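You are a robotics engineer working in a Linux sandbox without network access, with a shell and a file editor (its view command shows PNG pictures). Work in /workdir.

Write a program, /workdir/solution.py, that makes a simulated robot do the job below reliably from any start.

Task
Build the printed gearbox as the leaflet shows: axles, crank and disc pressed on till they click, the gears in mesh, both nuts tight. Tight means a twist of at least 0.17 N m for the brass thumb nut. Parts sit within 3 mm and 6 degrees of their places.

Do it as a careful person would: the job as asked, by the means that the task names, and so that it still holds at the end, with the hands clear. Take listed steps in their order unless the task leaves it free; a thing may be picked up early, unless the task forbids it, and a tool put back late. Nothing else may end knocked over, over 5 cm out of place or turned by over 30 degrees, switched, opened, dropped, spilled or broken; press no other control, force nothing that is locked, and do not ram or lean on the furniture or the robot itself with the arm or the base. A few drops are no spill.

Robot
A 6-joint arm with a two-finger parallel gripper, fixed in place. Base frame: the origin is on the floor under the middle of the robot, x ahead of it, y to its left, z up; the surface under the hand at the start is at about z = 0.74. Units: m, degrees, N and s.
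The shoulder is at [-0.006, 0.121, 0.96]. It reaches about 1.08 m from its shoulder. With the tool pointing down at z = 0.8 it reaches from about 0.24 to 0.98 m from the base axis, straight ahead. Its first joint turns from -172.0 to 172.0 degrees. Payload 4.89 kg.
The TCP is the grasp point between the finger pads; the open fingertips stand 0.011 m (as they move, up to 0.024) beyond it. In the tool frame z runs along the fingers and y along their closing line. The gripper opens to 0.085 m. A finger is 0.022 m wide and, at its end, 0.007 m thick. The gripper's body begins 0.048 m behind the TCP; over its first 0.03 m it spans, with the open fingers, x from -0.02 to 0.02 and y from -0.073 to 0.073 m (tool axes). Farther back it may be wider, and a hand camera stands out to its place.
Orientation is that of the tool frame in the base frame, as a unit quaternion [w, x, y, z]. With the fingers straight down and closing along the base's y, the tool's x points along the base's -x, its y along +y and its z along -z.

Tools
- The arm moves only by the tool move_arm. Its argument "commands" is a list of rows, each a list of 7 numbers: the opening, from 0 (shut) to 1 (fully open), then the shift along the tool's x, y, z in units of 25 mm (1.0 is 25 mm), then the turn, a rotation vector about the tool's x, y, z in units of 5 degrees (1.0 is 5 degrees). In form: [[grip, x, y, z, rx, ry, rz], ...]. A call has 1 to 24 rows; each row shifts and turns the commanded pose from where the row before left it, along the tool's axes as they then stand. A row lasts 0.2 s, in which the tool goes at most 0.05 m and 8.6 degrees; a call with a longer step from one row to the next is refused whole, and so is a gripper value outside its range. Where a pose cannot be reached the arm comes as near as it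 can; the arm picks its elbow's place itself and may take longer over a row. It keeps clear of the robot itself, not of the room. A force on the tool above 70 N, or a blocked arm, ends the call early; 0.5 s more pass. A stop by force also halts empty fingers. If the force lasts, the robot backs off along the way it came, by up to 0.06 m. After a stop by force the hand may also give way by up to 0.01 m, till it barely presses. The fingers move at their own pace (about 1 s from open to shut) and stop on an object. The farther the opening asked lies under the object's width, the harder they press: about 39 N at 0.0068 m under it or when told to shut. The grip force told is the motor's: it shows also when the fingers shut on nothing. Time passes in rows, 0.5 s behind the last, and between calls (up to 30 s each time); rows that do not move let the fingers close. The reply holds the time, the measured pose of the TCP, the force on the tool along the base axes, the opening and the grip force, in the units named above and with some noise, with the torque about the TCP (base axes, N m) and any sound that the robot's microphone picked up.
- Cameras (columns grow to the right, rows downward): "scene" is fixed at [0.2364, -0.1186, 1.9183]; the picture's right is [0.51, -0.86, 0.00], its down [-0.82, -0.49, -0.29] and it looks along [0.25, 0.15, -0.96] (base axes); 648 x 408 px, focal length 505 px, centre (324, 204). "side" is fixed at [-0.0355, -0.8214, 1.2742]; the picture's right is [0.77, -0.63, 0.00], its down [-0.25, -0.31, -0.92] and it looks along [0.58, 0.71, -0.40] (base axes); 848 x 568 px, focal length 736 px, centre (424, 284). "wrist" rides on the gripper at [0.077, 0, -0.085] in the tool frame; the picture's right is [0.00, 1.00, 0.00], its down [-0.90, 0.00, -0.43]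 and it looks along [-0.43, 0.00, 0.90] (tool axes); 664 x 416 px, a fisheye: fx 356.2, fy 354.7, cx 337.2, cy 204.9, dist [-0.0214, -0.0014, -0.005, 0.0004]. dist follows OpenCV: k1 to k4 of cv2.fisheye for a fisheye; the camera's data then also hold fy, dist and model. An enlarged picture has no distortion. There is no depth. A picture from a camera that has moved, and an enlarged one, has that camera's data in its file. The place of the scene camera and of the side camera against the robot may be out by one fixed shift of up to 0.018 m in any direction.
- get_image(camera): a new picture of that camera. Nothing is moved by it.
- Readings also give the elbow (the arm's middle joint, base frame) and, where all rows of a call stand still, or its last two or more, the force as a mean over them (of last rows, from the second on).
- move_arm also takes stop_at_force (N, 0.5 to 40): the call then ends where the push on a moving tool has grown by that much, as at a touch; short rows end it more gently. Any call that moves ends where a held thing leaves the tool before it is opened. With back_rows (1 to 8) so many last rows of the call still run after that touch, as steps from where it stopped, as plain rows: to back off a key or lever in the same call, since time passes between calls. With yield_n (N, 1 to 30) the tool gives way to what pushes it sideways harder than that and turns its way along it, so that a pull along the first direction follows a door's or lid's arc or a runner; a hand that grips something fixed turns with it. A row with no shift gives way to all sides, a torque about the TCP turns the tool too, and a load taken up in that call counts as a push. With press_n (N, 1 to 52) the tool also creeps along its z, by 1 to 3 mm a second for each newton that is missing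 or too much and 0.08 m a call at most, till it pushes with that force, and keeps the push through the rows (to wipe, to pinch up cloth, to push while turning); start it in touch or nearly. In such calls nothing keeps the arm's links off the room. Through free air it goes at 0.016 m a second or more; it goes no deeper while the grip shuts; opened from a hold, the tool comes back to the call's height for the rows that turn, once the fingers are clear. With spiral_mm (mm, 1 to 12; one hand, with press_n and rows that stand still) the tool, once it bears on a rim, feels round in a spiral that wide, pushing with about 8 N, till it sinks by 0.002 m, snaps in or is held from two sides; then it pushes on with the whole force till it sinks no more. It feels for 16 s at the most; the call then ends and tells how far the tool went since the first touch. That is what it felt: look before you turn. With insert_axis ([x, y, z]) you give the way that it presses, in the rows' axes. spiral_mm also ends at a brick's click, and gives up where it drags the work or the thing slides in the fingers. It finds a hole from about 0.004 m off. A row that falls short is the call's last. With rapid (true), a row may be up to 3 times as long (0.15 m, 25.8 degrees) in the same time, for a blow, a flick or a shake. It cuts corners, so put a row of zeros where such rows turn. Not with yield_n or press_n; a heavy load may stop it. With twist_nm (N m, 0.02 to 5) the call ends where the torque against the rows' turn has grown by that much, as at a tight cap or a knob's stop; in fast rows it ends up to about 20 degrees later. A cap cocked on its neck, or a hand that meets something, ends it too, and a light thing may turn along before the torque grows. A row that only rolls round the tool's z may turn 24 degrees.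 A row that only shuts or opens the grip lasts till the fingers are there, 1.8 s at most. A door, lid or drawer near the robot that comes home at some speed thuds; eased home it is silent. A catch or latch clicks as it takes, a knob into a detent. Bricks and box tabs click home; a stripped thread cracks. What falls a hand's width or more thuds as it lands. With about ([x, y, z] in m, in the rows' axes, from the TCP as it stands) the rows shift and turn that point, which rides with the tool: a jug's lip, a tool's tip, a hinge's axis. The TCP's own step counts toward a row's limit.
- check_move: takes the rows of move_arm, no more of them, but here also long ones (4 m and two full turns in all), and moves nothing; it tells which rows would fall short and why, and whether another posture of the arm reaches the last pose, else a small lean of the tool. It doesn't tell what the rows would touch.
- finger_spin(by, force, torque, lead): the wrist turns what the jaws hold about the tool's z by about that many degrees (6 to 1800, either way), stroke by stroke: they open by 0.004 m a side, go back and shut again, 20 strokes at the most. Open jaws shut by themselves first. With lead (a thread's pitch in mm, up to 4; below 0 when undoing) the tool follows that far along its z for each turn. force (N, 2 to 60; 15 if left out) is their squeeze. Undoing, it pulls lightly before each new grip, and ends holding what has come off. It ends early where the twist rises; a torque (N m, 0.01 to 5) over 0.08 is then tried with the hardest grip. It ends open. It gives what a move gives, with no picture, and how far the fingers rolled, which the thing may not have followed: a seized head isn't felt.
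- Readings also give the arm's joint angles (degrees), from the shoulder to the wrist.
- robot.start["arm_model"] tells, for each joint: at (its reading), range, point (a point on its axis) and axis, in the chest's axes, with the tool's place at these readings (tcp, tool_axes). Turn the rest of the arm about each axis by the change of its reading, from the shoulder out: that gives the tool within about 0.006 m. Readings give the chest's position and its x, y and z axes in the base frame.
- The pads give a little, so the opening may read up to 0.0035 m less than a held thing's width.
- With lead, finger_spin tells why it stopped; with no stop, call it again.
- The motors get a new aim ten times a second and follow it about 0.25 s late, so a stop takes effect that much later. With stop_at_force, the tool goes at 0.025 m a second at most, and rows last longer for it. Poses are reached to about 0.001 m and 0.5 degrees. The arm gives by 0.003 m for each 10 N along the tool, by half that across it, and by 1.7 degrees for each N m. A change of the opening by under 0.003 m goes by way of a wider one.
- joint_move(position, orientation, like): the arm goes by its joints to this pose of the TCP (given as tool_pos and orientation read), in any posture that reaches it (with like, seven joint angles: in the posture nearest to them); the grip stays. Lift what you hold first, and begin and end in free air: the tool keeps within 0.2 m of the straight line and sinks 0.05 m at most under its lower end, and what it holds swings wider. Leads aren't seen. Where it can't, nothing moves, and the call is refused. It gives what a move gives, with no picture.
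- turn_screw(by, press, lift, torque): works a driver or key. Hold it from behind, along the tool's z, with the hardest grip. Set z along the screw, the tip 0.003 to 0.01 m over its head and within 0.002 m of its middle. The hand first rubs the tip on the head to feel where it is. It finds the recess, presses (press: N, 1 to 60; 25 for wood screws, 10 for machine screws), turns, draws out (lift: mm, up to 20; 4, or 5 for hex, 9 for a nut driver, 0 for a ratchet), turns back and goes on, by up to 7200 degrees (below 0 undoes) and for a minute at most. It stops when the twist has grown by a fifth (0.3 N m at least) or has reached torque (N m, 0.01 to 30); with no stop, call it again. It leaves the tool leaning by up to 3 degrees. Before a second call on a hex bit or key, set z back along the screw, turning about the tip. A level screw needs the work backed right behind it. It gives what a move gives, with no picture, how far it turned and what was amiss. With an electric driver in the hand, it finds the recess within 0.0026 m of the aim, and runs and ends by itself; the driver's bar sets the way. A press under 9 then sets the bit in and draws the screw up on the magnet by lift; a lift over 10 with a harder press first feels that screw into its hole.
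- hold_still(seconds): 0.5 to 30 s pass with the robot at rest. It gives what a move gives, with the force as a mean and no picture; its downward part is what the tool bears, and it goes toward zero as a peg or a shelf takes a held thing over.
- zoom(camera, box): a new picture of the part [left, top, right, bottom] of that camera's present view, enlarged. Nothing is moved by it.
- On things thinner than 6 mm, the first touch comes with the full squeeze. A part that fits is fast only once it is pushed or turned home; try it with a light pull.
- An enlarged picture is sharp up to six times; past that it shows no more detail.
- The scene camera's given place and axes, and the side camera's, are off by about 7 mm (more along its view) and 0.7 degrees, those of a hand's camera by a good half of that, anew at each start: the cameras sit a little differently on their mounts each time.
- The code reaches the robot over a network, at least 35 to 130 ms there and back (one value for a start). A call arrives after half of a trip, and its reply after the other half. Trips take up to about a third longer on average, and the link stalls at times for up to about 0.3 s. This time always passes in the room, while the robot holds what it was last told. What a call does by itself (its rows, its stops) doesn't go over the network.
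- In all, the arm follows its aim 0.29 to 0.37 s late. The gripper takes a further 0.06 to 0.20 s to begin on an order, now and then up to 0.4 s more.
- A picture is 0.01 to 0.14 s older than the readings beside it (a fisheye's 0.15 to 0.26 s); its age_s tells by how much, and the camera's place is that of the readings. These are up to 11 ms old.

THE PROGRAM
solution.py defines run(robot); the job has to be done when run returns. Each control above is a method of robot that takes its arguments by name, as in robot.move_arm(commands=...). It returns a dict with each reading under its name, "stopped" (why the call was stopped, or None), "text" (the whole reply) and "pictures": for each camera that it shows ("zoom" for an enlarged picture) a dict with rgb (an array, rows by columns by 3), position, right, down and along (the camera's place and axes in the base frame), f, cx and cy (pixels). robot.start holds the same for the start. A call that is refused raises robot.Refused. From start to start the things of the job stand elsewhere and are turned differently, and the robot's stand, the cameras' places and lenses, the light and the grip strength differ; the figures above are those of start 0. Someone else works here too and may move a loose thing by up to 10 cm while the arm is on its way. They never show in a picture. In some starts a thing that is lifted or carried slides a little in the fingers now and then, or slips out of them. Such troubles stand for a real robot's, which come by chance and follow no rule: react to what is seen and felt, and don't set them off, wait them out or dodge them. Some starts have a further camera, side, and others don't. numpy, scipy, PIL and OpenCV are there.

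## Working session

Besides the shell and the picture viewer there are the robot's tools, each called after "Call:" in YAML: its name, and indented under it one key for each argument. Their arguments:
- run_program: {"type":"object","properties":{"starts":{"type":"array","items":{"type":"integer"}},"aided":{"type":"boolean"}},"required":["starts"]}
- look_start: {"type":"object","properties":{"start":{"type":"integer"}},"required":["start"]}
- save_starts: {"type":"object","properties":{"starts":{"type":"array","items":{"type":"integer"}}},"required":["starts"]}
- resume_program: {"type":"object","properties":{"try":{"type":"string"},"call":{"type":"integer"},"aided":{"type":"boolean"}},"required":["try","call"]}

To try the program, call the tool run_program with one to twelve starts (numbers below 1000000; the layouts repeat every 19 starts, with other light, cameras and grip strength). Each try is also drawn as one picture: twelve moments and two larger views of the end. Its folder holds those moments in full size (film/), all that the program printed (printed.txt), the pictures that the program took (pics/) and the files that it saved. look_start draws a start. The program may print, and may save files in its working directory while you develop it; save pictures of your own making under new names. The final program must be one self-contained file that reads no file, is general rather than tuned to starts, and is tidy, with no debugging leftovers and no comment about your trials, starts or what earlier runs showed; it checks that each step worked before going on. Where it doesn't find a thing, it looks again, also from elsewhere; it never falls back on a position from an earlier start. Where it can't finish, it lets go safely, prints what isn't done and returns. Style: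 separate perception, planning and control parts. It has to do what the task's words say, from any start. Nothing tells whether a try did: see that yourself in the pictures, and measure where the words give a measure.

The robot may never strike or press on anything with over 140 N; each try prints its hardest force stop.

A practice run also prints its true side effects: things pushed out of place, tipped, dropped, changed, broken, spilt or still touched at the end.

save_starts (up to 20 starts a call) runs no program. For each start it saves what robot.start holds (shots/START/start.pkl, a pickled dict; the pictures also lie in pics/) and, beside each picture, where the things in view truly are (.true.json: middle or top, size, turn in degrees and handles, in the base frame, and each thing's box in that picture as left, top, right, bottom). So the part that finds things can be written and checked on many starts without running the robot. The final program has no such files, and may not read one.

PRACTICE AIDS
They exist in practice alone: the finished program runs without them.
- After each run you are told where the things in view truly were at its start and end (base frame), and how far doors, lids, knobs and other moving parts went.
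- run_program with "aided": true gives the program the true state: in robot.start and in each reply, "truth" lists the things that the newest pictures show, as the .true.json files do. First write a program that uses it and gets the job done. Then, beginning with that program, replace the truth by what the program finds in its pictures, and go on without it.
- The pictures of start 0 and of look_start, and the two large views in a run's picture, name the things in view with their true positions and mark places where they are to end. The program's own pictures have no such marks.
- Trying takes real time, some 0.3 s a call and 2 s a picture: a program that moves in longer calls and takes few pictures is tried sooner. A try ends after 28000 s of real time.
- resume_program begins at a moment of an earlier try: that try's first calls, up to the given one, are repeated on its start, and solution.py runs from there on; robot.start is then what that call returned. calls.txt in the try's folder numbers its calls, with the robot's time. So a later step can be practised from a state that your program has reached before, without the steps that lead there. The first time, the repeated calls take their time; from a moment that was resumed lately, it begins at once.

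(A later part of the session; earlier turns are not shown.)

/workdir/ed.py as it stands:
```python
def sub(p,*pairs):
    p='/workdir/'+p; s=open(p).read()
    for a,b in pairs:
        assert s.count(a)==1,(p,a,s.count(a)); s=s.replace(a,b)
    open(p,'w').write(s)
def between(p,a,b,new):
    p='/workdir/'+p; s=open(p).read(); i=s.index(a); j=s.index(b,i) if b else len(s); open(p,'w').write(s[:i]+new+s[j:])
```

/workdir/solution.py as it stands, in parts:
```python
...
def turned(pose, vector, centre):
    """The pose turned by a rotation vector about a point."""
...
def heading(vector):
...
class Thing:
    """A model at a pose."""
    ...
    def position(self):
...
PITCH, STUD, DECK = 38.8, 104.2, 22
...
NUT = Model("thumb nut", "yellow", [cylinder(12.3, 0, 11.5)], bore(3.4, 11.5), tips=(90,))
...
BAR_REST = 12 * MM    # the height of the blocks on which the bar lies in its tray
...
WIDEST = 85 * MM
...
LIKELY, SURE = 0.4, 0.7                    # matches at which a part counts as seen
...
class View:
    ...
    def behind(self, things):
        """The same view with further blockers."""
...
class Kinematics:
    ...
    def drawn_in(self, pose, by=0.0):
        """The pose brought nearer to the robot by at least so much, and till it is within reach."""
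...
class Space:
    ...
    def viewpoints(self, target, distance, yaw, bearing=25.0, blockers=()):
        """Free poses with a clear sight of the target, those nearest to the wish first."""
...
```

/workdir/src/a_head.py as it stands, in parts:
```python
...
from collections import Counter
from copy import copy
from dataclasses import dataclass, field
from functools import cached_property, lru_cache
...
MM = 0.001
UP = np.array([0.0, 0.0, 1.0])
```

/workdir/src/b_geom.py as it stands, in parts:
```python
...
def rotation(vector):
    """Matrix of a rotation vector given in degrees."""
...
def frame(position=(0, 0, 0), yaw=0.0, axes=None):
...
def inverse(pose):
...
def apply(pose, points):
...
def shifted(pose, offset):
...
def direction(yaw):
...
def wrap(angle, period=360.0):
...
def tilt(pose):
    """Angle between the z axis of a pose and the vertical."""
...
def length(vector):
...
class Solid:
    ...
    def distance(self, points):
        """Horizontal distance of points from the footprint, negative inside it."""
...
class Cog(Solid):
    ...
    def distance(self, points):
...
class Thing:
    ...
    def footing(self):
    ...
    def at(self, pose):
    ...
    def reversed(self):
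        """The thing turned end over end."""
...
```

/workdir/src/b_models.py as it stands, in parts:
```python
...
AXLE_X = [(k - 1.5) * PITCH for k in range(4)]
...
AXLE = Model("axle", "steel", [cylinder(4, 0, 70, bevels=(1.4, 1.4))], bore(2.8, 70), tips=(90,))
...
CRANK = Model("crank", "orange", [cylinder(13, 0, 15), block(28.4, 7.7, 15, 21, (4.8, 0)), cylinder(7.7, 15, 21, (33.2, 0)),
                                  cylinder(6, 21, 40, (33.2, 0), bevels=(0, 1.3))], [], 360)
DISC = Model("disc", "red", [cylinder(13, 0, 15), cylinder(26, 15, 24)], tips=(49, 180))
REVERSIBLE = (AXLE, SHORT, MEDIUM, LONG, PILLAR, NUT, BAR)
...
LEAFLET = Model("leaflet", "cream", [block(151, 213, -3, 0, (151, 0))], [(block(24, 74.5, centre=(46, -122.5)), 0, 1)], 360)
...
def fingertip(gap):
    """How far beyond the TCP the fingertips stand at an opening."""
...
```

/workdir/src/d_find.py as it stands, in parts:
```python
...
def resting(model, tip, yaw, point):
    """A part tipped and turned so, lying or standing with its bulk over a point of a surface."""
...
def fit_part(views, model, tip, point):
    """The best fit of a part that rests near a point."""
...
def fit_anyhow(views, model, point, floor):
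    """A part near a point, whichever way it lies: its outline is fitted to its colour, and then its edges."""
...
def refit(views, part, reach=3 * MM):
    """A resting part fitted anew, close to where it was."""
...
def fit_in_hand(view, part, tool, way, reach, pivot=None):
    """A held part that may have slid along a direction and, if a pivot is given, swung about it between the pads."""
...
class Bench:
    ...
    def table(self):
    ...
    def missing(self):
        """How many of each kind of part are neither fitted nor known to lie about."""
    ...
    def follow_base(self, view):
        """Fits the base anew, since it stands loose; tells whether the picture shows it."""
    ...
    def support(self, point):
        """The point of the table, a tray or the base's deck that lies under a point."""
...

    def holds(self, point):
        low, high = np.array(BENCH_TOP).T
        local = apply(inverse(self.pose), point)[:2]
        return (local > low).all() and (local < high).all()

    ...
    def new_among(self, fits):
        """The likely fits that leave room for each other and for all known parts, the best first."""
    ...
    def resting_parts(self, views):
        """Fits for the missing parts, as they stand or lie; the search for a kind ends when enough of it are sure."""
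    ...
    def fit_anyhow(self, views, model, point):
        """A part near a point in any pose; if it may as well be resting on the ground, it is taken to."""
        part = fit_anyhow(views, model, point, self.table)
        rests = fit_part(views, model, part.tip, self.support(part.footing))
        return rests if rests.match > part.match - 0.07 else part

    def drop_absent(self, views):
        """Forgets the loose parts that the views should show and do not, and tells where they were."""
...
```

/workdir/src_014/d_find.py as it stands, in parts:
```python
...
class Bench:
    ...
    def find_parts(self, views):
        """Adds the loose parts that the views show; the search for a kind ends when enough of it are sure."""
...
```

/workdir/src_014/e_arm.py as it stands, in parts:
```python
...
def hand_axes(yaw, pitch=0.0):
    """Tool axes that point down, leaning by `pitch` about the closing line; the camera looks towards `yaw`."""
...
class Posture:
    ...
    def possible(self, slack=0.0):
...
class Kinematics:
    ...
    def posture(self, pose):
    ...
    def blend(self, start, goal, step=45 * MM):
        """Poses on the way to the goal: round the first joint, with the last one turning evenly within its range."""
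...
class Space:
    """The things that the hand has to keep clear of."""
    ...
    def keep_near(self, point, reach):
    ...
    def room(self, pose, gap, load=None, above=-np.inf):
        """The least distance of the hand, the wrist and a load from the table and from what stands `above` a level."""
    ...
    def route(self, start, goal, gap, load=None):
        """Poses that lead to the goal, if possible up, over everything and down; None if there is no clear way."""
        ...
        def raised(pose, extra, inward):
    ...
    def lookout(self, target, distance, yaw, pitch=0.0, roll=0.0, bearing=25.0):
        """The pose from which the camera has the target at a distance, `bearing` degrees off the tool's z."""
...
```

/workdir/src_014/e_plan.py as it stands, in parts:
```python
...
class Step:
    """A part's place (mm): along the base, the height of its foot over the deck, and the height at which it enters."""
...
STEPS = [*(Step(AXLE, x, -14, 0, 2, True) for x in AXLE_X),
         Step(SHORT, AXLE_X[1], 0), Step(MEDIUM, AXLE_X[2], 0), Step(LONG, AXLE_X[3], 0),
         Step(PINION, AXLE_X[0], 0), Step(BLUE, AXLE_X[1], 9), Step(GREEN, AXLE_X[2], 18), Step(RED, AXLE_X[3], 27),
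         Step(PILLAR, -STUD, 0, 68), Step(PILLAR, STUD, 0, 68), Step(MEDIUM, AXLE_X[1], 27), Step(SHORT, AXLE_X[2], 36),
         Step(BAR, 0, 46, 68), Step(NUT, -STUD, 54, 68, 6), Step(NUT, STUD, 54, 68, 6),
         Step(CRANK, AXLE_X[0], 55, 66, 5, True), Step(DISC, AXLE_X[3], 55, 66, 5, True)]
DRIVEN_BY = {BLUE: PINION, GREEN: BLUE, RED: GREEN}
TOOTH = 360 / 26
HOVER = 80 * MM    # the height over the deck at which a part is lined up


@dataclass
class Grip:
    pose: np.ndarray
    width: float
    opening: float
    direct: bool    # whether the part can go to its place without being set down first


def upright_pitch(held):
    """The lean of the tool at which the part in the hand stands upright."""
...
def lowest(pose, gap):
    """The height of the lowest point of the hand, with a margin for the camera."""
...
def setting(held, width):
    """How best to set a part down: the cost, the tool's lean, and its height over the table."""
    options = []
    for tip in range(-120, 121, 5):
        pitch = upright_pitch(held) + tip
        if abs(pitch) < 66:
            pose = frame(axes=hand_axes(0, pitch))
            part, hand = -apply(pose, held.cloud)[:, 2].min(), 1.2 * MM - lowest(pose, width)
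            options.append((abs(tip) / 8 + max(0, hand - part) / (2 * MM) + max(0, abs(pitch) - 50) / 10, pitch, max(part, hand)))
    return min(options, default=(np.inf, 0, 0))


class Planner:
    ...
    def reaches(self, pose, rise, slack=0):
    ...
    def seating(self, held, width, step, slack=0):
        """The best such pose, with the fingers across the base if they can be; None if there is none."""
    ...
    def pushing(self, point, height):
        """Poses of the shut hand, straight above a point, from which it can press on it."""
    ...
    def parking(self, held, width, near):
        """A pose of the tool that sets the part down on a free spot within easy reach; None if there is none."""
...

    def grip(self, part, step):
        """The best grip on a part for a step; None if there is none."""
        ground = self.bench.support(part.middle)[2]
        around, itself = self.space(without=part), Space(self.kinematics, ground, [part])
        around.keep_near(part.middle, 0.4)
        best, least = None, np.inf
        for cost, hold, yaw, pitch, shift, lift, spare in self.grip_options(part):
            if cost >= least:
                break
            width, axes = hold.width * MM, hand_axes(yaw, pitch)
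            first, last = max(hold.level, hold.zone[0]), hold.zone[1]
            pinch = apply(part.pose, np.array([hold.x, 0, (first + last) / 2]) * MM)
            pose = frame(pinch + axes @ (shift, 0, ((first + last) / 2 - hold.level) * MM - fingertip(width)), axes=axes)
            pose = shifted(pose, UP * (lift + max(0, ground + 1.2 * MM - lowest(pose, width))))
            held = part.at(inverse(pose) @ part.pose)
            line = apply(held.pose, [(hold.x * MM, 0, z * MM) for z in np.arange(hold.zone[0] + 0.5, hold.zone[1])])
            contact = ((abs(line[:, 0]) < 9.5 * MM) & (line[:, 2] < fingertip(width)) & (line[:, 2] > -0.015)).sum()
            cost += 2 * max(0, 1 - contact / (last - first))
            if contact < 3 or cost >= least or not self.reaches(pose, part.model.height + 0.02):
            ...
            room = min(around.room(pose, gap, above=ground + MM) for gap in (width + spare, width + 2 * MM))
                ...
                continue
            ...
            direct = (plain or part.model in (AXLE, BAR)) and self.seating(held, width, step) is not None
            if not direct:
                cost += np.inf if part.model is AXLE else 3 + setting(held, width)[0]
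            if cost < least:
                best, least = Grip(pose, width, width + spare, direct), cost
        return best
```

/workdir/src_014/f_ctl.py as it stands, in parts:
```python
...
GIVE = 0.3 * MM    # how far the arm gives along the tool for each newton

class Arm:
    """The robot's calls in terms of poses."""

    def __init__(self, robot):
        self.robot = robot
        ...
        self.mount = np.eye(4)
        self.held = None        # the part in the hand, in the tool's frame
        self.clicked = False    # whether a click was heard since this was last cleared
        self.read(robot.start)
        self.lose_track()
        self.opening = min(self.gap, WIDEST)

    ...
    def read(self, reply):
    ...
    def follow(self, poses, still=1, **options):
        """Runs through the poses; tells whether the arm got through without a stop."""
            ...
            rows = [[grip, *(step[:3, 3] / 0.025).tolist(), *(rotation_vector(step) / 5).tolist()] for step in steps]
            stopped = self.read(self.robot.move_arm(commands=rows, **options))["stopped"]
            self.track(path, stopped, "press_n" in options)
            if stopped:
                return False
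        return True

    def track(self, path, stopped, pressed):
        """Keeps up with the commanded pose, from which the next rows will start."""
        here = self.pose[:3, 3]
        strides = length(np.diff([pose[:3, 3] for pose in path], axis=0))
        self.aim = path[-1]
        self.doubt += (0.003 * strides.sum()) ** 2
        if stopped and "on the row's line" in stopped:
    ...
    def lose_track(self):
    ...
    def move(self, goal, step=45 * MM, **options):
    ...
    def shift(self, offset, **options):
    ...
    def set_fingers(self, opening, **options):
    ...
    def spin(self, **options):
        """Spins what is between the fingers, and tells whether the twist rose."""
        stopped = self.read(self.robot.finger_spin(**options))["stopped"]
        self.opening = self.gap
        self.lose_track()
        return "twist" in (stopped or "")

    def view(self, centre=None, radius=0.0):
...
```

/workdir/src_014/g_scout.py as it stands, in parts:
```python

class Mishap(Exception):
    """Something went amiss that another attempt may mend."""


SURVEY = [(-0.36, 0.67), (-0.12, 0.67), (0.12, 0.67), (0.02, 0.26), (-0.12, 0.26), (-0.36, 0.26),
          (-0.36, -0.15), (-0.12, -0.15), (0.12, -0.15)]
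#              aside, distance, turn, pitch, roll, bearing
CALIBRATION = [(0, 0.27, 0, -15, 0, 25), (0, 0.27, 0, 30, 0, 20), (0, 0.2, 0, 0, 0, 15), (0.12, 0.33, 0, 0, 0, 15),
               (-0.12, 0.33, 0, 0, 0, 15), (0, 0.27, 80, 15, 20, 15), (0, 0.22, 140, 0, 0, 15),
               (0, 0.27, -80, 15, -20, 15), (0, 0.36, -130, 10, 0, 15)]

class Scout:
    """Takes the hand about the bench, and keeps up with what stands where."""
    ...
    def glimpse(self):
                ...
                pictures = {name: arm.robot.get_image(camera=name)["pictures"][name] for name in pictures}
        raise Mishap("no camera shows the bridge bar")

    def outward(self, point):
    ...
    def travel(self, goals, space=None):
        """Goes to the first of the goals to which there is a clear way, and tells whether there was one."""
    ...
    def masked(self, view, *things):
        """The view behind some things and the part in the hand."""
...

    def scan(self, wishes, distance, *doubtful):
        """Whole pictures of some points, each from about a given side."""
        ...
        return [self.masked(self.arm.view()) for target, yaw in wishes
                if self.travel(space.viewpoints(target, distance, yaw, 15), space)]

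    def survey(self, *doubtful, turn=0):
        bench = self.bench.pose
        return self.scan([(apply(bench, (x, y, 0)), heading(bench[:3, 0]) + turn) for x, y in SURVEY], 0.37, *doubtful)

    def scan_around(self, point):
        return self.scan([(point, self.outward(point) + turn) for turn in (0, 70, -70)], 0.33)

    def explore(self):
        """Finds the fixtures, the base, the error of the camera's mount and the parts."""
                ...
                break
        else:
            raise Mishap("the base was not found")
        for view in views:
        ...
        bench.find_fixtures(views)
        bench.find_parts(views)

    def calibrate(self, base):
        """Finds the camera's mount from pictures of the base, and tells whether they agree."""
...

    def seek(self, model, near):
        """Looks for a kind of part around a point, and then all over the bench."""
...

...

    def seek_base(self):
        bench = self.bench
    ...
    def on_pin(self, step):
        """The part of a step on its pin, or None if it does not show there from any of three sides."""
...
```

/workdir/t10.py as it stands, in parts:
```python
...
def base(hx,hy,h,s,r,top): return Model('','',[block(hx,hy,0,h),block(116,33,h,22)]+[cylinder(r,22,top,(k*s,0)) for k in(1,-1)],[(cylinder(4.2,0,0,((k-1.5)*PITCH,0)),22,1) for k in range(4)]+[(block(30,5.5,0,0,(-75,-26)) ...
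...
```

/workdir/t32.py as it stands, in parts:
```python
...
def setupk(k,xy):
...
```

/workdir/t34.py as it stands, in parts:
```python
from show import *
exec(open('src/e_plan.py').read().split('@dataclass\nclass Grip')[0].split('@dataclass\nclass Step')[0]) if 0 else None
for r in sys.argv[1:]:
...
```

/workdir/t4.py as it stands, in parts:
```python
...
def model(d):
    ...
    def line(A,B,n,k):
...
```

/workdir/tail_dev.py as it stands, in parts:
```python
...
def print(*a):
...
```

```bash
cd /workdir && cat > /tmp/e1.py <<'EOF'
import sys; sys.path.insert(0,'/workdir')
from ed import *
P='src/e_plan.py'
sub(P,
("Step(CRANK, AXLE_X[0], 55, 66, 5, True), Step(DISC, AXLE_X[3], 55, 66, 5, True)]","Step(CRANK, AXLE_X[0], 56, 66, 5, True), Step(DISC, AXLE_X[3], 56, 66, 5, True)]"),
('''class Grip:
    pose: np.ndarray
    width: float
    opening: float
    direct: bool    # whether the part can go to its place without being set down first
''','''class Grip:
    part: Thing
    pose: np.ndarray
    width: float
    opening: float
    direct: bool    # whether the part can go to its place without being set down first
    cost: float
'''),
('''    """How best to set a part down: the cost, the tool's lean, and its height over the table."""
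    options = []
    for tip in range(-120, 121, 5):
        pitch = upright_pitch(held) + tip
        if abs(pitch) < 66:
            pose = frame(axes=hand_axes(0, pitch))
            part, hand = -apply(pose, held.cloud)[:, 2].min(), 1.2 * MM - lowest(pose, width)
            options.append((abs(tip) / 8 + max(0, hand - part) / (2 * MM) + max(0, abs(pitch) - 50) / 10, pitch, max(part, hand)))
    return min(options, default=(np.inf, 0, 0))
''','''    """How best to set a part down, upright or an axle flat: the cost, the tool's lean, and its height over the table."""
    options = []
    for tip in range(-180, 180, 5):
        pitch = wrap(upright_pitch(held) + tip)
        if abs(pitch) < 66:
            pose, amiss = frame(axes=hand_axes(0, pitch)), abs(abs(tip) - 90 * (held.model is AXLE))
            part, hand = -apply(pose, held.cloud)[:, 2].min(), 1.2 * MM - lowest(pose, width)
            options.append((amiss / 8 + max(0, hand - part) / (2 * MM) + max(0, abs(pitch) - 50) / 10, pitch, max(part, hand)))
    return min(options)
'''),
('''    def grip(self, part, step):
        """The best grip on a part for a step; None if there is none."""
        ground = self.bench.support(part.middle)[2]
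        around, itself = self.space(without=part), Space(self.kinematics, ground, [part])
        around.keep_near(part.middle, 0.4)
        best, least = None, np.inf
''','''    def grip(self, part, step):
        """The best grip on a part for a step, from either end if that is all the same; None if there is none."""
        around = self.space(without=part)
        around.keep_near(part.middle, 0.4)
        ends = [part, part.reversed()] if part.model in REVERSIBLE and tilt(part.pose) > 45 else [part]
        return min(filter(None, (self.best_grip(end, step, around) for end in ends)), key=lambda grip: grip.cost, default=None)

    def best_grip(self, part, step, around):
        ground = min(self.bench.support(part.middle)[2], part.footing[2])
        itself, best, least = Space(self.kinematics, ground, [part]), None, np.inf
'''),
('''            if not direct:
                cost += np.inf if part.model is AXLE else 3 + setting(held, width)[0]
            if cost < least:
                best, least = Grip(pose, width, width + spare, direct), cost
        return best
''','''            if not direct:
                cost += (12 if part.model is AXLE else 3) + setting(held, width)[0]
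            if cost < least:
                best, least = Grip(part, pose, width, width + spare, direct, cost), cost
        return best

    def dragging(self, part):
        """A pose in which the shut fingertips bear on a part, and a shift that draws it into the open; None if there is none."""
        space, foot, cloud = self.space(without=part), part.footing, part.cloud
        space.keep_near(foot, 0.4)
        others, ways = space.points[space.points[:, 2] > foot[2] + MM], []
        for way in (direction(yaw) * far for yaw, far in product(range(0, 360, 15), (0.03, 0.06))):
            gaps = [part.at(shifted(part.pose, way * share)).distance(others).min(initial=0.06) for share in np.linspace(0, 1, 9)]
            remote = abs(length((foot + way - self.kinematics.origin)[:2]) - 0.6)
            if min(gaps) > min(gaps[0], 2 * MM) - MM and self.bench.holds(foot + 2 * way):
                ways.append((remote / 2 - gaps[-1], len(ways), way))
        apart = length((cloud - foot)[:, :2])
        top = np.r_[foot[:2], cloud[apart < apart.min() + 4 * MM, 2].max()]
        tips = np.array([(x, y, fingertip(0)) for x, y in product((-11 * MM, 11 * MM), (-7 * MM, 7 * MM))])
        leans = sorted(product(range(-50, 51, 10), range(-30, 31, 15)), key=lambda lean: np.hypot(*lean))
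        for (_, _, way), (pitch, roll), yaw in product(sorted(ways)[:4], leans, range(0, 360, 15)):
            axes = hand_axes(yaw, pitch) @ rotation((roll, 0, 0))
            corners = tips @ axes.T
            pose = frame(top - corners[corners[:, 2] < corners[:, 2].min() + MM].mean(0), axes=axes)
            poses = [shifted(pose, offset) for offset in (0 * way, UP * 0.03, way / 2, way, way + UP * 0.03)]
            if all(self.kinematics.posture(pose).possible() and space.room(pose, 0) > 3 * MM for pose in poses):
                return pose, way
        return None
'''))
EOF
python /tmp/e1.py && cat > t43.py <<'EOF'
from t32 import *
B,K,P,part=setupk(5,(.967,-.393))
for i in range(3):
    t0=time.time(); g=P.grip(part,STEPS[4]); print('grip',g and (g.cost,180-tilt(g.pose),g.direct),time.time()-t0)
    if g: break
    t0=time.time(); d=P.dragging(part); print(d and (d[0][:3],d[1]),time.time()-t0)
    if not d: break
    pose,way=d; sp=P.space(); print('route',sp.route(frame((.6,-.2,1.0),axes=hand_axes(0)),shifted(pose,UP*.02),0) is not None, K.posture(pose))
    part.pose=shifted(part.pose,way)
EOF
python t43.py
```

```text
grip None 12.03435730934143
None 9.686192274093628
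```

```bash
cd /workdir && cat > t44.py <<'EOF'
from t32 import *
B,K,P,part=setupk(5,(.967,-.393))
print(apply(inverse(B.leaflet.pose),part.middle), B.leaflet.pose, apply(inverse(B.pose),part.middle), K.origin)
print(apply(inverse(B.pose),apply(B.leaflet.pose,LEAFLET.corners)))
space=P.space(without=part); space.keep_near(part.middle,.4)
top=part.position+UP*.009
tips = np.array([(x, y, fingertip(0)) for x, y in product((-11 * MM, 11 * MM), (-7 * MM, 7 * MM))])
R=[]
for pitch,roll,yaw in product(range(-60,61,10),range(-45,46,15),range(0,360,15)):
    axes = hand_axes(yaw, pitch) @ rotation((roll, 0, 0)); corners = tips @ axes.T
    pose = frame(top - corners[corners[:, 2] < corners[:, 2].min() + MM].mean(0), axes=axes)
    if K.posture(pose).possible(): R.append((round(space.room(pose,0)*1000,1),pitch,roll,yaw,round(K.posture(pose).stretch,3),round(space.room(shifted(pose,UP*.03),0)*1000,1)))
for r in sorted(R,reverse=True)[:15]: print(r)
EOF
python t44.py; ls shots/5/pics
```

```text
[ 0.031   0.2304 -0.0446] [[ 0.3322  0.7474 -0.5754  0.7592]
 [-0.3737  0.6644  0.6472 -0.5052]
 [ 0.866   0.      0.5     0.7389]
 [ 0.      0.      0.      1.    ]] [0.1139 0.5362 0.0045] [0.06   0.0001 0.9599]
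[[ 0.0388  0.0962 -0.0015]
 [ 0.0362  0.0963  0.    ]
 [ 0.0616  0.5216 -0.0015]
 [ 0.059   0.5217  0.    ]
 [ 0.1895  0.0881  0.26  ]
 [ 0.1869  0.0883  0.2615]
 [ 0.2123  0.5135  0.26  ]
 [ 0.2097  0.5136  0.2615]]
(np.float64(3.9), 40, 30, 60, np.float64(0.981), np.float64(8.4))
(np.float64(3.9), 20, 45, 30, np.float64(0.975), np.float64(4.3))
(np.float64(3.9), 0, 45, 15, np.float64(0.972), np.float64(10.5))
(np.float64(3.9), 0, -45, 195, np.float64(0.972), np.float64(10.5))
(np.float64(3.9), -20, -45, 210, np.float64(0.975), np.float64(4.3))
(np.float64(3.9), -40, -30, 240, np.float64(0.981), np.float64(8.4))
(np.float64(2.9), 10, -45, 195, np.float64(0.957), np.float64(10.7))
(np.float64(1.5), 50, 0, 105, np.float64(0.972), np.float64(8.2))
(np.float64(1.3), 30, 45, 45, np.float64(0.959), np.float64(4.6))
(np.float64(1.3), -30, -45, 225, np.float64(0.959), np.float64(4.6))
(np.float64(1.2), 20, -45, 195, np.float64(0.932), np.float64(9.3))
(np.float64(0.9), 20, -45, 180, np.float64(0.969), np.float64(14.1))
(np.float64(0.8), 40, 30, 75, np.float64(0.944), np.float64(5.4))
(np.float64(0.8), 0, 45, 30, np.float64(0.937), np.float64(7.2))
(np.float64(0.8), 0, -45, 210, np.float64(0.937), np.float64(7.2))
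000_scene.json
000_scene.png
000_scene.true.json
000_side.json
000_side.png
000_side.true.json
000_wrist.json
000_wrist.png
000_wrist.true.json
```

```bash
cd /workdir && python -c "
import cv2,numpy as np
a=cv2.imread('shots/5/pics/000_side.png'); b=cv2.imread('shots/5/pics/000_scene.png')
b=cv2.resize(b,None,fx=568/408,fy=568/408)
cv2.imwrite('v/a.png',np.hstack([a,b]))
"; grep -A12 '"short spacer"' shots/5/pics/000_scene.true.json | tr -d ' \n' | cut -c1-600
```

```text
{"time_s":0.0,"things":[{"name":"gearboxbase","centre":[0.539,-0.282,0.785],"size":[0.24,0.08,0.09],"yaw":-34.0,"tilt":0,"foot_top_z":[0.74,0.83],"box":[282,151,345,264]},{"name":"shortspacer","centre":[0.823,-0.349,0.75],"size":[0.018,0.017,0.009],"yaw":-27.0,"tilt":0,"foot_top_z":[0.746,0.755],"box":[234,101,243,110]},{"name":"mediumspacer","centre":[0.609,-0.103,0.749],"size":[0.018,0.017,0.018],"yaw":-92.0,"tilt":0,"foot_top_z":[0.74,0.758],"box":[230,242,239,251]},{"name":"longspacer","centre":[0.785,-0.4,0.753],"size":[0.018,0.017,0.027],"yaw":6.0,"tilt":0,"foot_top_z":[0.74,0.767],"box"
```

View /workdir/v/a.png

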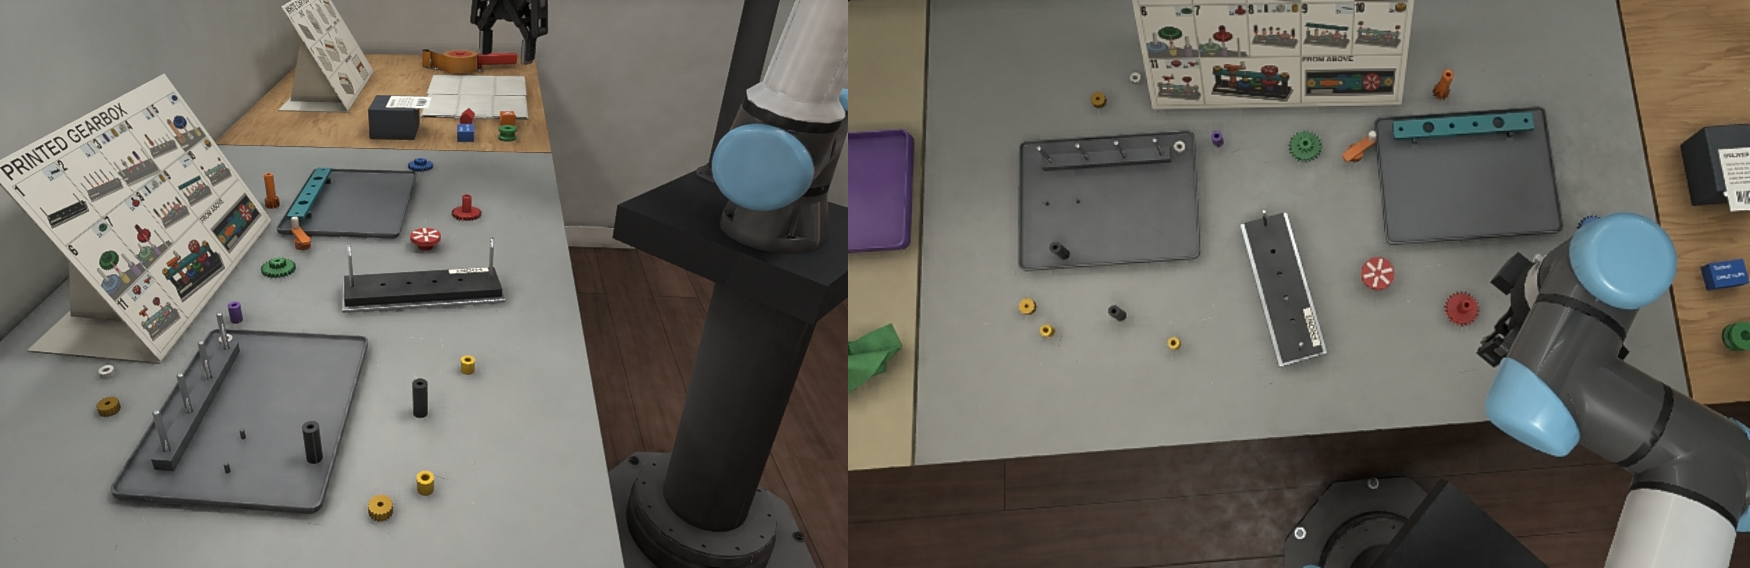

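```bash
cd /workdir && cat > /tmp/e1.py <<'EOF'
import sys; sys.path.insert(0,'/workdir')
from ed import *
P='src/e_plan.py'
between(P,'    def dragging(self, part):',None,'''    def bearing_on(self, part, space):
        """Poses in which the shut fingertips bear on the top of a part, the plainest and freest first."""
        foot, cloud, options = part.footing, part.cloud, []
        apart = length((cloud - foot)[:, :2])
        top = np.r_[foot[:2], cloud[apart < apart.min() + 4 * MM, 2].max()]
        tips = np.array([(x, y, fingertip(0)) for x, y in product((-11 * MM, 11 * MM), (-7 * MM, 7 * MM))])
        for yaw, pitch, roll in product(range(0, 360, 15), range(-50, 51, 10), range(-45, 46, 15)):
            axes = hand_axes(yaw, pitch) @ rotation((roll, 0, 0))
            corners = tips @ axes.T
            pose = frame(top - corners[corners[:, 2] < corners[:, 2].min() + MM].mean(0), axes=axes)
            if self.reaches(pose, 0.02) and space.room(pose, 0) > 2 * MM:
                options.append((np.hypot(pitch, roll) / 10 - min(space.room(pose, 0) / MM, 8), len(options), pose))
        return [pose for _, _, pose in sorted(options)]

    def dragging(self, part):
        """Such a pose, and a shift that draws the part into the open; None if there is none."""
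        space, foot, ways = self.space(without=part), part.footing, []
        space.keep_near(foot, 0.4)
        others = space.points[space.points[:, 2] > foot[2] + MM]
        for way in (direction(yaw) * far for yaw, far in product(range(0, 360, 15), (0.03, 0.06))):
            gaps = [part.at(shifted(part.pose, way * share)).distance(others).min(initial=0.06) for share in np.linspace(0, 1, 9)]
            remote = abs(length((foot + way - self.kinematics.origin)[:2]) - 0.6)
            if min(gaps) > min(gaps[0], 2 * MM) - MM and self.bench.holds(foot + 2 * way):
                ways.append((remote / 2 - gaps[-1], len(ways), way))
        for (_, _, way), pose in product(sorted(ways), self.bearing_on(part, space)[:40]):
            later = [shifted(pose, way * share) for share in (0.25, 0.5, 0.75, 1)]
            if all(self.reaches(other, 0.02) and space.room(other, 0) > 2 * MM for other in later):
                return pose, way
        return None
''')
EOF
python /tmp/e1.py && python t43.py
```

```text
grip None 13.457634449005127
(array([[-0.383 , -0.9107,  0.1547,  0.9658],
       [-0.6634,  0.1547, -0.7321, -0.3836],
       [ 0.6428, -0.383 , -0.6634,  0.7734]]), array([-0.0078,  0.029 ,  0.    ])) 4.994066953659058
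route False Posture(swivel=np.float64(-22.011611632662024), roll=np.float64(-104.6224959947752), stretch=np.float64(0.981326647729793), reach=np.float64(0.8925471848764779), skew=np.float64(-38.37127606158381), wrist=array([[ 0.9283, -0.2064,  0.934 ],
       [ 0.8499, -0.1747,  0.8807],
       [ 0.8023, -0.2924,  0.8807]]))
grip (np.float64(11.608603279527937), 32.0, False) 17.1166775226593
```

```bash
cd /workdir && cat > /tmp/e1.py <<'EOF'
import sys; sys.path.insert(0,'/workdir')
from ed import *
P='src/e_arm.py'
between(P,'''        def legs(stops, step):''','''    def lookout(''','''        def leaving(pose, manner, extra, inward):
            """The stops from a pose to the height of travel: straight up, aslant, or first back along the fingers."""
            first = (raised(pose, extra, 0), pose, pose @ frame(-UP * 0.1))[manner]
            return [pose, first, raised(first if manner == 2 else pose, extra, inward)]

        def legs(stops, step):
            return [self.kinematics.blend(here, there, step) for here, there in zip(stops, stops[1:]) if not np.allclose(here, there)]

        detours = ((0, 0), (0.04, 0), (0, 0.1), (0.05, 0.2), (0.1, 0.3), (0.1, 0.5), (-0.1, 0.1))
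        for least, (out, down), detour in product((8 * MM, 3 * MM), sorted(product(range(3), repeat=2), key=max), detours):
            stops = leaving(start, out, *detour) + leaving(goal, down, *detour)[::-1]
            if all(self.kinematics.posture(pose).possible(slack=2) and self.room(pose, gap, load) > min(least, given)
                   for leg in legs(stops, 15 * MM) for pose in leg):
                return [pose for leg in legs(stops, 45 * MM) for pose in (*leg, leg[-1])]
        return None

''')
EOF
python /tmp/e1.py && python t43.py
```

```text
grip None 15.409944534301758
(array([[-0.383 , -0.9107,  0.1547,  0.9658],
       [-0.6634,  0.1547, -0.7321, -0.3836],
       [ 0.6428, -0.383 , -0.6634,  0.7734]]), array([-0.0078,  0.029 ,  0.    ])) 6.088763952255249
route True Posture(swivel=np.float64(-22.011611632662024), roll=np.float64(-104.6224959947752), stretch=np.float64(0.981326647729793), reach=np.float64(0.8925471848764779), skew=np.float64(-38.37127606158381), wrist=array([[ 0.9283, -0.2064,  0.934 ],
       [ 0.8499, -0.1747,  0.8807],
       [ 0.8023, -0.2924,  0.8807]]))
grip (np.float64(11.608603279527937), 32.0, False) 18.458618879318237
```

```bash
cd /workdir && for r in runs/012_* runs/014_*; do awk -v r=$r '/=====/{if(s!="" && n>1) print r, name, s; s=""; n=0; name=$3" "$5} /    lower/{match($0,/held@\[[^]]*\]/); h=substr($0,RSTART+6,RLENGTH-7); gsub(/ +/," ",h); s=s" | "h ($0~/first touch/?" S":""); n++} END{if(s!="" && n>1) print r, name, s}' $r/trace.txt | grep -v axle; done | cut -c1-300
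```

```text
runs/012_start0 4 short  | -19.2 0. 3.  | -19. 0.1 -0.1
runs/012_start0 5 medium  | 19.8 -0.4 1.7 | 19.7 -0.3 -0.2
runs/012_start0 6 long  | 58.7 0.6 0.8 | 58.4 0.1 -0.3
runs/012_start0 7 pinion  | -58.4 -0.3 1.8 | -58.3 -0. -0. 
runs/012_start3 4 short  | -19.4 0.2 0.9 | -19.1 0. -0.2
runs/012_start3 5 medium  | 19.8 0.2 0.5 | 19.7 0.3 -0.3
runs/012_start3 6 long  | 58.4 0.3 -0.4 | 58.4 0.3 -0.4
runs/012_start3 7 pinion  | -58.1 0. -0.3 | -58.1 0. -0.3
runs/012_start3 9 green  | 20.2 -0. 25.4 | 19.5 -0.1 28.7 | 19.5 -0.4 29.7 | 20.2 -0. 17.8
runs/012_start3 11 pillar  | -103.8 0. 10.7 | -103.8 0.2 -0.3
runs/012_start3 12 pillar  | 104.1 0.6 14.  | 103.8 0.5 -0.2
runs/014_start4 4 short  | -19.3 -0.3 0.3 | -19.1 -0.1 -0.8
runs/014_start4 5 medium  | 19. 0. 0.1 | 19. 0.1 0.1
runs/014_start4 6 long  | 58. 0.3 2.1 | 58.2 0.2 -0. 
runs/014_start4 7 pinion  | -58. -0.2 1.9 | -58.1 -0.1 0. 
runs/014_start4 11 pillar  | -104. 0.1 13.6 | -103.9 0.1 -0.1
runs/014_start4 12 pillar  | 104.7 0.2 14.9 | 105. -0.1 -0.1
runs/014_start4 17 thumb  | 103.6 0.2 60.  | 104.5 -0.4 53.1 | 104.4 -0.3 52.4
runs/014_start6 4 short  | -18.9 -0.1 1.5 | -19.4 -0.3 0. 
runs/014_start6 5 medium  | 20. -0.6 2.7 | 19.8 -0.6 0.3
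runs/014_start6 6 long  | 58.7 -0.1 0.5 | 58.8 -0.1 0.1
runs/014_start6 7 pinion  | -58.2 0.5 3.4 | -58.3 0.5 0. 
runs/014_start6 11 pillar  | -103.6 -0.6 13.  | -103.4 -0.6 0. 
runs/014_start6 12 pillar  | 104.6 -0.4 12.3 | 104.7 -0.5 -0.1
```

```bash
cd /workdir && cat > /tmp/e1.py <<'EOF'
import sys; sys.path.insert(0,'/workdir')
from ed import *
P='src/f_ctl.py'
sub(P,
('''class Arm:
''','''class Mishap(Exception):
    """Something went amiss that another attempt may mend."""


class Impasse(Exception):
    """The work cannot go on."""


class Arm:
'''),
('''        self.held = None        # the part in the hand, in the tool's frame
''','''        self.held = None        # the part in the hand, in the tool's frame
        self.width = 0.0        # of that part, between the pads
        self.lost_at = None     # where a part last slipped out
'''),
('''            stopped = self.read(self.robot.move_arm(commands=rows, **options))["stopped"]
            self.track(path, stopped, "press_n" in options)
            if stopped:
                return False
        return True
''','''            try:
                stopped = self.read(self.robot.move_arm(commands=rows, **options))["stopped"]
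            except self.robot.Refused as refusal:
                raise Mishap(f"a move was refused: {refusal}") from refusal
            self.track(path, stopped, "press_n" in options)
            if self.held and self.gap < self.width - 5 * MM:
                self.lost_at, self.held = self.load.middle, None
                raise Mishap("it slipped out of the fingers")
            if stopped:
                return False
        return True
'''),
('''        """Spins what is between the fingers, and tells whether the twist rose."""
        stopped = self.read(self.robot.finger_spin(**options))["stopped"]
        self.opening = self.gap
        self.lose_track()
        return "twist" in (stopped or "")
''','''        self.read(self.robot.finger_spin(**options))
        self.opening = self.gap
        self.lose_track()
'''))
P='src/d_find.py'
sub(P,
('''    def holds(self, point):''','''    def bears(self, part):
        """Whether a part rests plainly on the ground, or the bar on its blocks."""
        rise = part.footing[2] - self.support(part.footing)[2]
        return abs(tilt(part.pose) - part.tip) < 1 and min(abs(rise), abs(rise - BAR_REST)) < 0.5 * MM

    def holds(self, point):'''),
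('''        return rests if rests.match > part.match - 0.07 else part
''','''        return rests if rests.match > part.match - 0.07 and (part.tip or model is not AXLE) else part
'''))
P='src/g_scout.py'
sub(P,
('''class Mishap(Exception):
    """Something went amiss that another attempt may mend."""


''',''),
('raise Mishap("no camera shows the bridge bar")','raise Impasse("no camera shows the bridge bar")'),
('raise Mishap("the base was not found")','raise Impasse("the base was not found")'),
('''    def scan(self, wishes, distance, *doubtful):''','''    def scan(self, wishes, distance, bearing, *doubtful):'''),
("space.viewpoints(target, distance, yaw, 15), space)]","space.viewpoints(target, distance, yaw, bearing), space)]"),
("for x, y in SURVEY], 0.37, *doubtful)","for x, y in SURVEY], 0.37, 15, *doubtful)"),
('''    def scan_around(self, point):
        return self.scan([(point, self.outward(point) + turn) for turn in (0, 70, -70)], 0.33)
''','''    def scan_around(self, point, turns=(0, 70, -70), distance=0.33, bearing=15):
        return self.scan([(point, self.outward(point) + turn) for turn in turns], distance, bearing)
'''),
('''        bench.find_parts(views)

''','''        for fit in bench.resting_parts(views):
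            if bench.missing[fit.model]:
                bench.loose.append(fit)
        if bench.missing:
            self.seek(bench.base.position)

'''))
between(P,'    def seek(self, model, near):','    def seek_base(self):','''    def seek(self, near):
        """Looks for the missing parts around a point, then closer and from more sides, then all over the bench."""
        bench, spot = self.bench, self.bench.support(near)
        for look in (lambda: self.scan_around(spot), lambda: self.scan_around(spot, (-135, -45, 45, 135), 0.25, 35),
                     self.survey, lambda: self.survey(turn=60), lambda: self.survey(turn=-60)):
            views = look()
            bench.drop_absent(views)
            for find in (bench.resting_parts, bench.stray_parts):
                for fit in find(views)[:4]:
                    part = self.examine(fit) if bench.missing[fit.model] else None
                    bench.loose += bench.new_among([part] if part else [])
                if not bench.missing:
                    return

    def close_up(self, part, turn):
        """An enlarged picture of a part with nothing before it, if there is a place from which to take one."""
        space = self.planner.space(part, without=part)
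        others = [thing for thing in space.things if thing is not part]
        if not self.travel(space.viewpoints(part.middle, 0.2, self.outward(part.middle) + turn, 20, others), space):
            return []
        view = self.arm.view(part.middle, max(part.model.radius, part.model.height / 2) + 0.025)
        return [view.behind(thing for thing in others if thing.distance(part.middle)[0] < 0.15)]

    def examine(self, part):
        """A part as it looks from close by, or None if it does not show there."""
        views, fit = [], Thing(part.model, part.pose)
        for turn in (0, 70, -70):
            views += self.close_up(part, turn)
            if views and self.bench.bears(part):
                fit = fit_part(views, part.model, part.tip, part.footing)
                if fit.match < 0.15:
                    return None
                if fit.match > 0.65 and (len(views) > 1 or not part.tip):
                    return fit
        if len(views) > 1:
            other = self.bench.fit_anyhow(views, part.model, part.middle)
            fit = other if other.match > fit.match + 0.07 else fit
        return fit if fit.match > LIKELY else None

    def revisit(self, part):
        """A loose part as it is now, or None if it has gone; a neighbour that has gone is looked for at once."""
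        bench, fit = self.bench, self.examine(part)
        bench.loose.remove(part)
        if fit is None:
            return None
        gone = bench.drop_absent([self.arm.view().behind([fit])])
        bench.loose.append(fit)
        if gone:
            self.seek(gone[0])
        return fit if fit in bench.loose else None

''')
EOF
python /tmp/e1.py && cat > src/h_build.py <<'EOF'


class Builder:
    """Fetches the parts and fits them, checking each one before the next."""

    def __init__(self, arm, scout):
        self.arm, self.scout, self.bench, self.planner = arm, scout, scout.bench, scout.planner
        self.slid = 0.0         # how far the part in the hand was seen to slide in the fingers
        self.tries = 0          # how often it was brought to its place with this grip
        self.over_pin = False   # whether the part of this step has been over its pin since it was last taken
        self.last_seen = self.bench.base.position

    # ---------------------------------------------------------------- taking a part

    def choose(self, step):
        """A grip on a loose part for the step; None if a part had first to be drawn into the open."""
        bench, awkward = self.bench, []
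        if bench.missing[step.model]:
            self.scout.seek(self.last_seen)
        parts = [part for part in bench.loose if part.model is step.model]
        if not parts:
            raise Impasse(f"no {step.model.name} was found")
        for part in sorted(parts, key=lambda part: length(part.middle - bench.base.middle)):
            self.last_seen, part = part.middle, self.scout.revisit(part) if part in bench.loose else None
            if part is None:
                raise Mishap("it is no longer where it was")
            grip = self.planner.grip(part, step)
            if grip is not None:
                return grip
            awkward.append(part)
        if not any(self.drag(part) for part in awkward):
            raise Mishap("it cannot be gripped where it lies")
        return None

    def drag(self, part):
        """Bears lightly on a part with the shut fingertips and draws it aside; tells whether there was a way to."""
        arm, plan = self.arm, self.planner.dragging(part)
        if plan is None:
            return False
        pose, way = plan
        arm.set_fingers(0, still=2)
        if not self.scout.travel([shifted(pose, UP * 0.015)]):
            return False
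        arm.move(shifted(pose, -UP * 3 * MM), step=2 * MM, stop_at_force=3)
        arm.shift(way, step=4 * MM, press_n=3, **self.downward())
        part.pose = shifted(part.pose, (arm.pose[:3, 3] - pose[:3, 3]) * [1, 1, 0])
        self.rise(part.cloud[:, 2].max() + 0.02)
        return True

    def grasp(self, grip):
        """Comes down on a part, shuts the fingers, and sees how it sits in them."""
        arm, bench, part = self.arm, self.bench, grip.part
        radius, rise = max(part.model.radius, 0.03) + 0.01, part.cloud[:, 2].max() + 8 * MM - lowest(grip.pose, grip.width)
        arm.set_fingers(grip.opening)
        if not self.scout.travel([shifted(grip.pose, UP * rise)]):
            raise Mishap("there is no way to it")
        seen = refit([arm.view(part.middle, radius).behind(bench.fixed)], part)
        if seen.match < min(0.3, part.match / 2):
            raise Mishap("it is no longer where it was")
        if not arm.move(shifted(grip.pose, seen.middle - part.middle), step=5 * MM, stop_at_force=8):
            raise Mishap("the fingers met something on the way down")
        arm.set_fingers(0, still=2)
        if abs(arm.gap + 0.5 * MM - grip.width) > 3 * MM:
            raise Mishap("the fingers did not shut on it as they should")
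        closing = arm.pose[:3, 1]
        across = (arm.pose[:3, 3] - seen.position) @ closing - (grip.pose[:3, 3] - part.position) @ grip.pose[:3, 1]
        view = arm.view(part.middle, radius).behind(bench.fixed)
        held = fit_in_hand(view, seen.at(shifted(seen.pose, closing * across)), arm.pose, direction(heading(closing) + 90), 3 * MM)
        arm.held, arm.width, self.slid, self.tries = held.at(inverse(arm.pose) @ held.pose), grip.width, 0.0, 0
        bench.loose = [other for other in bench.loose if length(other.middle - part.middle) > MM]

    def look_at_hold(self, view):
        """Sees whether the part has slid or swung in the fingers."""
        arm = self.arm
        load = fit_in_hand(view, arm.load, arm.pose, arm.pose[:3, 2], 12 * MM)
        if load.match < 0.5:
            load = fit_in_hand(view, arm.load, arm.pose, arm.pose[:3, 2], 12 * MM, apply(arm.pose, UP * 12 * MM))
        self.slid += length(load.middle - arm.load.middle)
        arm.held = load.at(inverse(arm.pose) @ load.pose)

    def rise(self, level):
        """Takes the hand and its load up above a level; an empty hand opens wide if there is room."""
        arm = self.arm
        for _ in range(2):
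            bottom = min(lowest(arm.aim, arm.gap), arm.load.cloud[:, 2].min() if arm.held else np.inf)
            if arm.move(arm.kinematics.drawn_in(shifted(arm.aim, UP * max(0.0, level - bottom))), step=15 * MM):
                break
        if not arm.held and self.planner.space().room(arm.aim, WIDEST) > 3 * MM:
            arm.set_fingers(WIDEST, still=2)

    def let_go(self, clear_of):
        self.arm.held = None
        self.arm.set_fingers(min(self.arm.gap + 10 * MM, WIDEST), still=2)
        self.rise(clear_of)

    def park(self):
        """Sets the part in the hand down on a free spot."""
        arm, self.over_pin = self.arm, False
        for height in (0.03, 0.02):
            pose = self.planner.parking(arm.held, arm.width, self.last_seen)
            if pose is None or not self.scout.travel([shifted(pose, UP * height)]):
                raise Mishap("there is no place to set it down")
            self.look_at_hold(arm.view(arm.load.middle, 0.06))
        arm.move(shifted(pose, -UP * (MM + self.slid)), step=2 * MM, stop_at_force=4)
        load = arm.load
        tip = 90 if load.model is AXLE else 0 if tilt(load.pose) < 70 else load.tip
        part = resting(load.model, tip, heading(load.pose[:3, 2]) if tip else load.yaw, self.bench.support(load.footing))
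        self.last_seen = part.middle
        self.bench.loose.append(part)
        self.let_go(load.cloud[:, 2].max() + 0.02)

    def fetch(self, step):
        """Takes a part for the step, setting it down and taking it anew where the first grip will not do."""
        arm, self.over_pin = self.arm, False
        for _ in range(6):
            grip = self.choose(step)
            if grip is not None:
                self.grasp(grip)
                arm.move(arm.kinematics.drawn_in(shifted(arm.aim, UP * 0.03)), step=10 * MM)
                if grip.direct:
                    return
                self.park()
        raise Mishap("it could not be taken upright")

    # ---------------------------------------------------------------- fitting it

    def misplacement(self, part, step):
        """How far a part is from the place of a step, along the axes of the base."""
        return apply(inverse(self.bench.base.pose), part.position) - step.place

    def height(self, step):
        return self.misplacement(self.arm.load, step)[2]

    def offset(self, step):
        return length(self.misplacement(self.arm.load, step)[:2])

    def downward(self):
        """What tells a pressing call which way is down."""
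        down = -self.arm.aim[2, :3]
        return {} if down[2] > 0.9995 else {"insert_axis": down.tolist()}

    def sight(self, step):
        """Sees the part and the base anew, and tells how far the part is out of line."""
        view = self.arm.view(self.arm.load.position, 0.07)
        self.look_at_hold(view)
        if not self.bench.follow_base(self.scout.masked(view)):
            self.scout.seek_base()
            return np.inf
        return self.offset(step) + tilt(self.arm.load.pose) * MM / 2

    def sink(self, step, over, stride):
        seated = self.planner.seated(self.arm.held, step, heading(self.arm.aim[:3, 1]) - 90)
        self.arm.move(shifted(seated, UP * ((step.entry - step.seat) * MM + over + self.slid)), step=stride)

    def line_up(self, step):
        """Brings the part just over its pin or hole, as the pictures show the two."""
        arm, self.tries = self.arm, self.tries + 1
        for _ in range(3):
            seated = self.planner.seating(arm.held, arm.width, step, slack=2)
            if seated is None or not self.scout.travel([shifted(seated, UP * (HOVER - step.seat * MM))]):
                self.park()
                raise Mishap("there is no way to its place with this grip")
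            self.over_pin, arm.clicked = True, False
            if self.sight(step) < 3 * MM:
                break
        else:
            raise Mishap("it could not be lined up")
        if step.model is AXLE:
            self.sink(step, 12 * MM, 15 * MM)
            if self.sight(step) == np.inf:
                raise Mishap("the base was not where it had been")
        for _ in range(3):
            self.sink(step, 7 * MM, 3 * MM)
            self.sink(step, 3.5 * MM, 2 * MM)
            if self.offset(step) < 0.8 * MM:
                break

    def lower(self, step):
        """Slides the part down its pin till it bears; teeth are turned into mesh, and a part that catches is eased on."""
        arm, caught = self.arm, np.inf
        for _ in range(6):
            arm.shift(-UP * (self.height(step) + 4 * MM + self.slid), step=2.5 * MM, stop_at_force=5 if step.model is NUT else 9)
            height = self.height(step)
            if height < (step.loose + 3.5) * MM or step.clicks and arm.clicked:
                return
            if step.model in DRIVEN_BY and height < 13 * MM:
                arm.shift(UP * (arm.force[2] * GIVE + 3 * MM), step=3 * MM)
                arm.move(turned(arm.aim, UP * TOOTH * 0.3, arm.load.position))
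            elif height < caught - 5 * MM:
                caught = height
                arm.follow([], still=2, press_n=5 if step.model is NUT else 8, spiral_mm=3, **self.downward())
            else:
                break
        if self.height(step) > (step.entry - step.seat - 10) * MM:
            raise Mishap(f"it stuck {self.height(step) / MM:.0f} mm above its place")

    def fasten(self, step):
        """Presses or screws the part home if it needs that, and takes the hand off it."""
        arm = self.arm
        if step.clicks:
            arm.follow([], still=4, press_n=0.5 * arm.squeeze, **self.downward())
        arm.shift(UP * max(0.0, arm.force[2] - 1) * GIVE)
        if step.model is NUT:
            self.tighten(step)
        self.let_go(self.bench.table + (DECK + max(step.seat + step.model.height / MM, 68) + 25) * MM)
        if step.clicks and not arm.clicked:
            raise Mishap("it did not click")

    def tighten(self, step):
        """Runs the nut down its stud till it resists a twist well over the one asked for."""
        arm, torque = self.arm, float(np.clip(0.0095 * self.arm.squeeze, 0.2, 0.25))
        underside = arm.load.position[2] - max(0.0, self.height(step) - step.loose * MM)
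        too_high, arm.held = lowest(arm.pose, arm.width) - underside - 2 * MM, None
        if abs(too_high) > 1.5 * MM:
            arm.set_fingers(arm.width + 8 * MM, still=2)
            arm.shift(-UP * too_high, step=2 * MM)
        for _ in range(6):
            arm.spin(by=1800, lead=1.0, torque=torque)
            arm.set_fingers(0, still=2)
            if abs(arm.gap - arm.width) > 3 * MM:
                raise Mishap("it is no longer between the fingers")
            arm.move(turned(arm.aim, -UP * 16, arm.aim[:3, 3]), twist_nm=0.2)
            if "torque" in (arm.reply["stopped"] or ""):
                return
        raise Mishap("it did not come tight")

    def push_home(self, part):
        """Presses on a part with the shut fingertips, harder and harder till it clicks."""
        arm = self.arm
        face = apply(part.pose, UP * max(solid.high for solid in part.model.solids if solid.distance(np.zeros(2)) < 0))
        arm.set_fingers(0, still=2)
        if not self.scout.travel(self.planner.pushing(face, 0.03), self.planner.space(part)):
            raise Mishap("there is no way to press on it")
        arm.clicked = False
        arm.shift(-UP * 0.035, step=3 * MM, stop_at_force=5)
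        for force in (12, 20, 30):
            if not arm.clicked:
                arm.follow([], still=6, press_n=force)
        self.rise(face[2] + 0.05)

    def fit(self, step):
        """Takes a part to its place and fastens it there."""
        if self.arm.held and self.tries >= 2:
            self.park()
        if not self.arm.held:
            self.fetch(step)
        self.line_up(step)
        self.lower(step)
        self.fasten(step)

    def mend(self, step, part):
        """Goes on with a part that is on its pin, but no longer in the hand."""
        if step.clicks:
            self.push_home(part)
        elif step.model is NUT or self.misplacement(part, step)[2] > SEATED:
            grip = self.planner.grip(part, step)
            if grip is None:
                raise Mishap("it cannot be gripped on its pin")
            self.grasp(grip)
            self.lower(step)
            self.fasten(step)

    def inspect(self, step):
        """Checks by a picture that the part is in its place, and enters it as fitted."""
        part = self.scout.on_pin(step)
        if part is None:
            raise Mishap("it does not show in its place")
        if self.misplacement(part, step)[2] > SEATED:
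            raise Mishap(f"it sits {self.misplacement(part, step)[2] / MM:.0f} mm too high")
        self.bench.fitted.append(Thing(step.model, frame(step.place, part.yaw - self.bench.base.yaw)))

    def withdraw(self):
        """After a mishap: takes the hand up out of the work, with the part if it still has it."""
        arm, level = self.arm, self.bench.table + DECK * MM + HOVER
        if arm.lost_at is not None:
            self.last_seen, arm.lost_at = arm.lost_at, None
        elif self.over_pin:
            self.last_seen = arm.pose[:3, 3]
        if arm.held or arm.opening > 0:
            self.rise(level)
        else:
            self.let_go(level)

    def carry_out(self, step):
        """Does a step, mending what goes amiss."""
        self.over_pin = False
        for attempt in range(12):
            try:
                if attempt:
                    self.withdraw()
                part = self.scout.on_pin(step) if self.over_pin and not self.arm.held else None
                if part is None:
                    self.fit(step)
                else:
                    self.mend(step, part)
                return self.inspect(step)
            except Mishap as mishap:
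                print(f"{step}: {mishap}")
        raise Impasse(f"{step} could not be fitted")

    def finish(self):
        """Leaves the hand empty, open and well above the work."""
        with suppress(Mishap):
            self.withdraw()
            if self.arm.held:
                self.park()
        with suppress(Mishap):
            if self.arm.held:
                self.arm.shift(-UP * (self.arm.load.footing[2] - self.bench.table), step=4 * MM, stop_at_force=4)
        self.let_go(self.bench.table + 0.2)


def run(robot):
    arm, left = Arm(robot), list(STEPS)
    try:
        scout = Scout(arm)
        scout.explore()
        builder = Builder(arm, scout)
        try:
            while left:
                builder.carry_out(left[0])
                del left[0]
        finally:
            builder.finish()
    except (Mishap, Impasse, robot.Refused) as trouble:
        print(f"Stopped: {trouble}")
    print("Not done: " + ", ".join(map(str, left)) if left else "The gearbox is built.")
EOF
cat > /tmp/e2.py <<'EOF'
import sys; sys.path.insert(0,'/workdir')
from ed import *
sub('src/a_head.py',("from copy import copy\n","from contextlib import suppress\nfrom copy import copy\n"))
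sub('src/e_plan.py',("HOVER = 80 * MM    # the height over the deck at which a part is lined up\n","HOVER = 80 * MM      # the height over the deck at which a part is lined up\nSEATED = 2.5 * MM    # how high a part may seem to be in a picture and yet be in its place\n"))
EOF
python /tmp/e2.py; python mk.py; python -m pyflakes solution.py 2>/dev/null | head
```

```text
2023 lines
```

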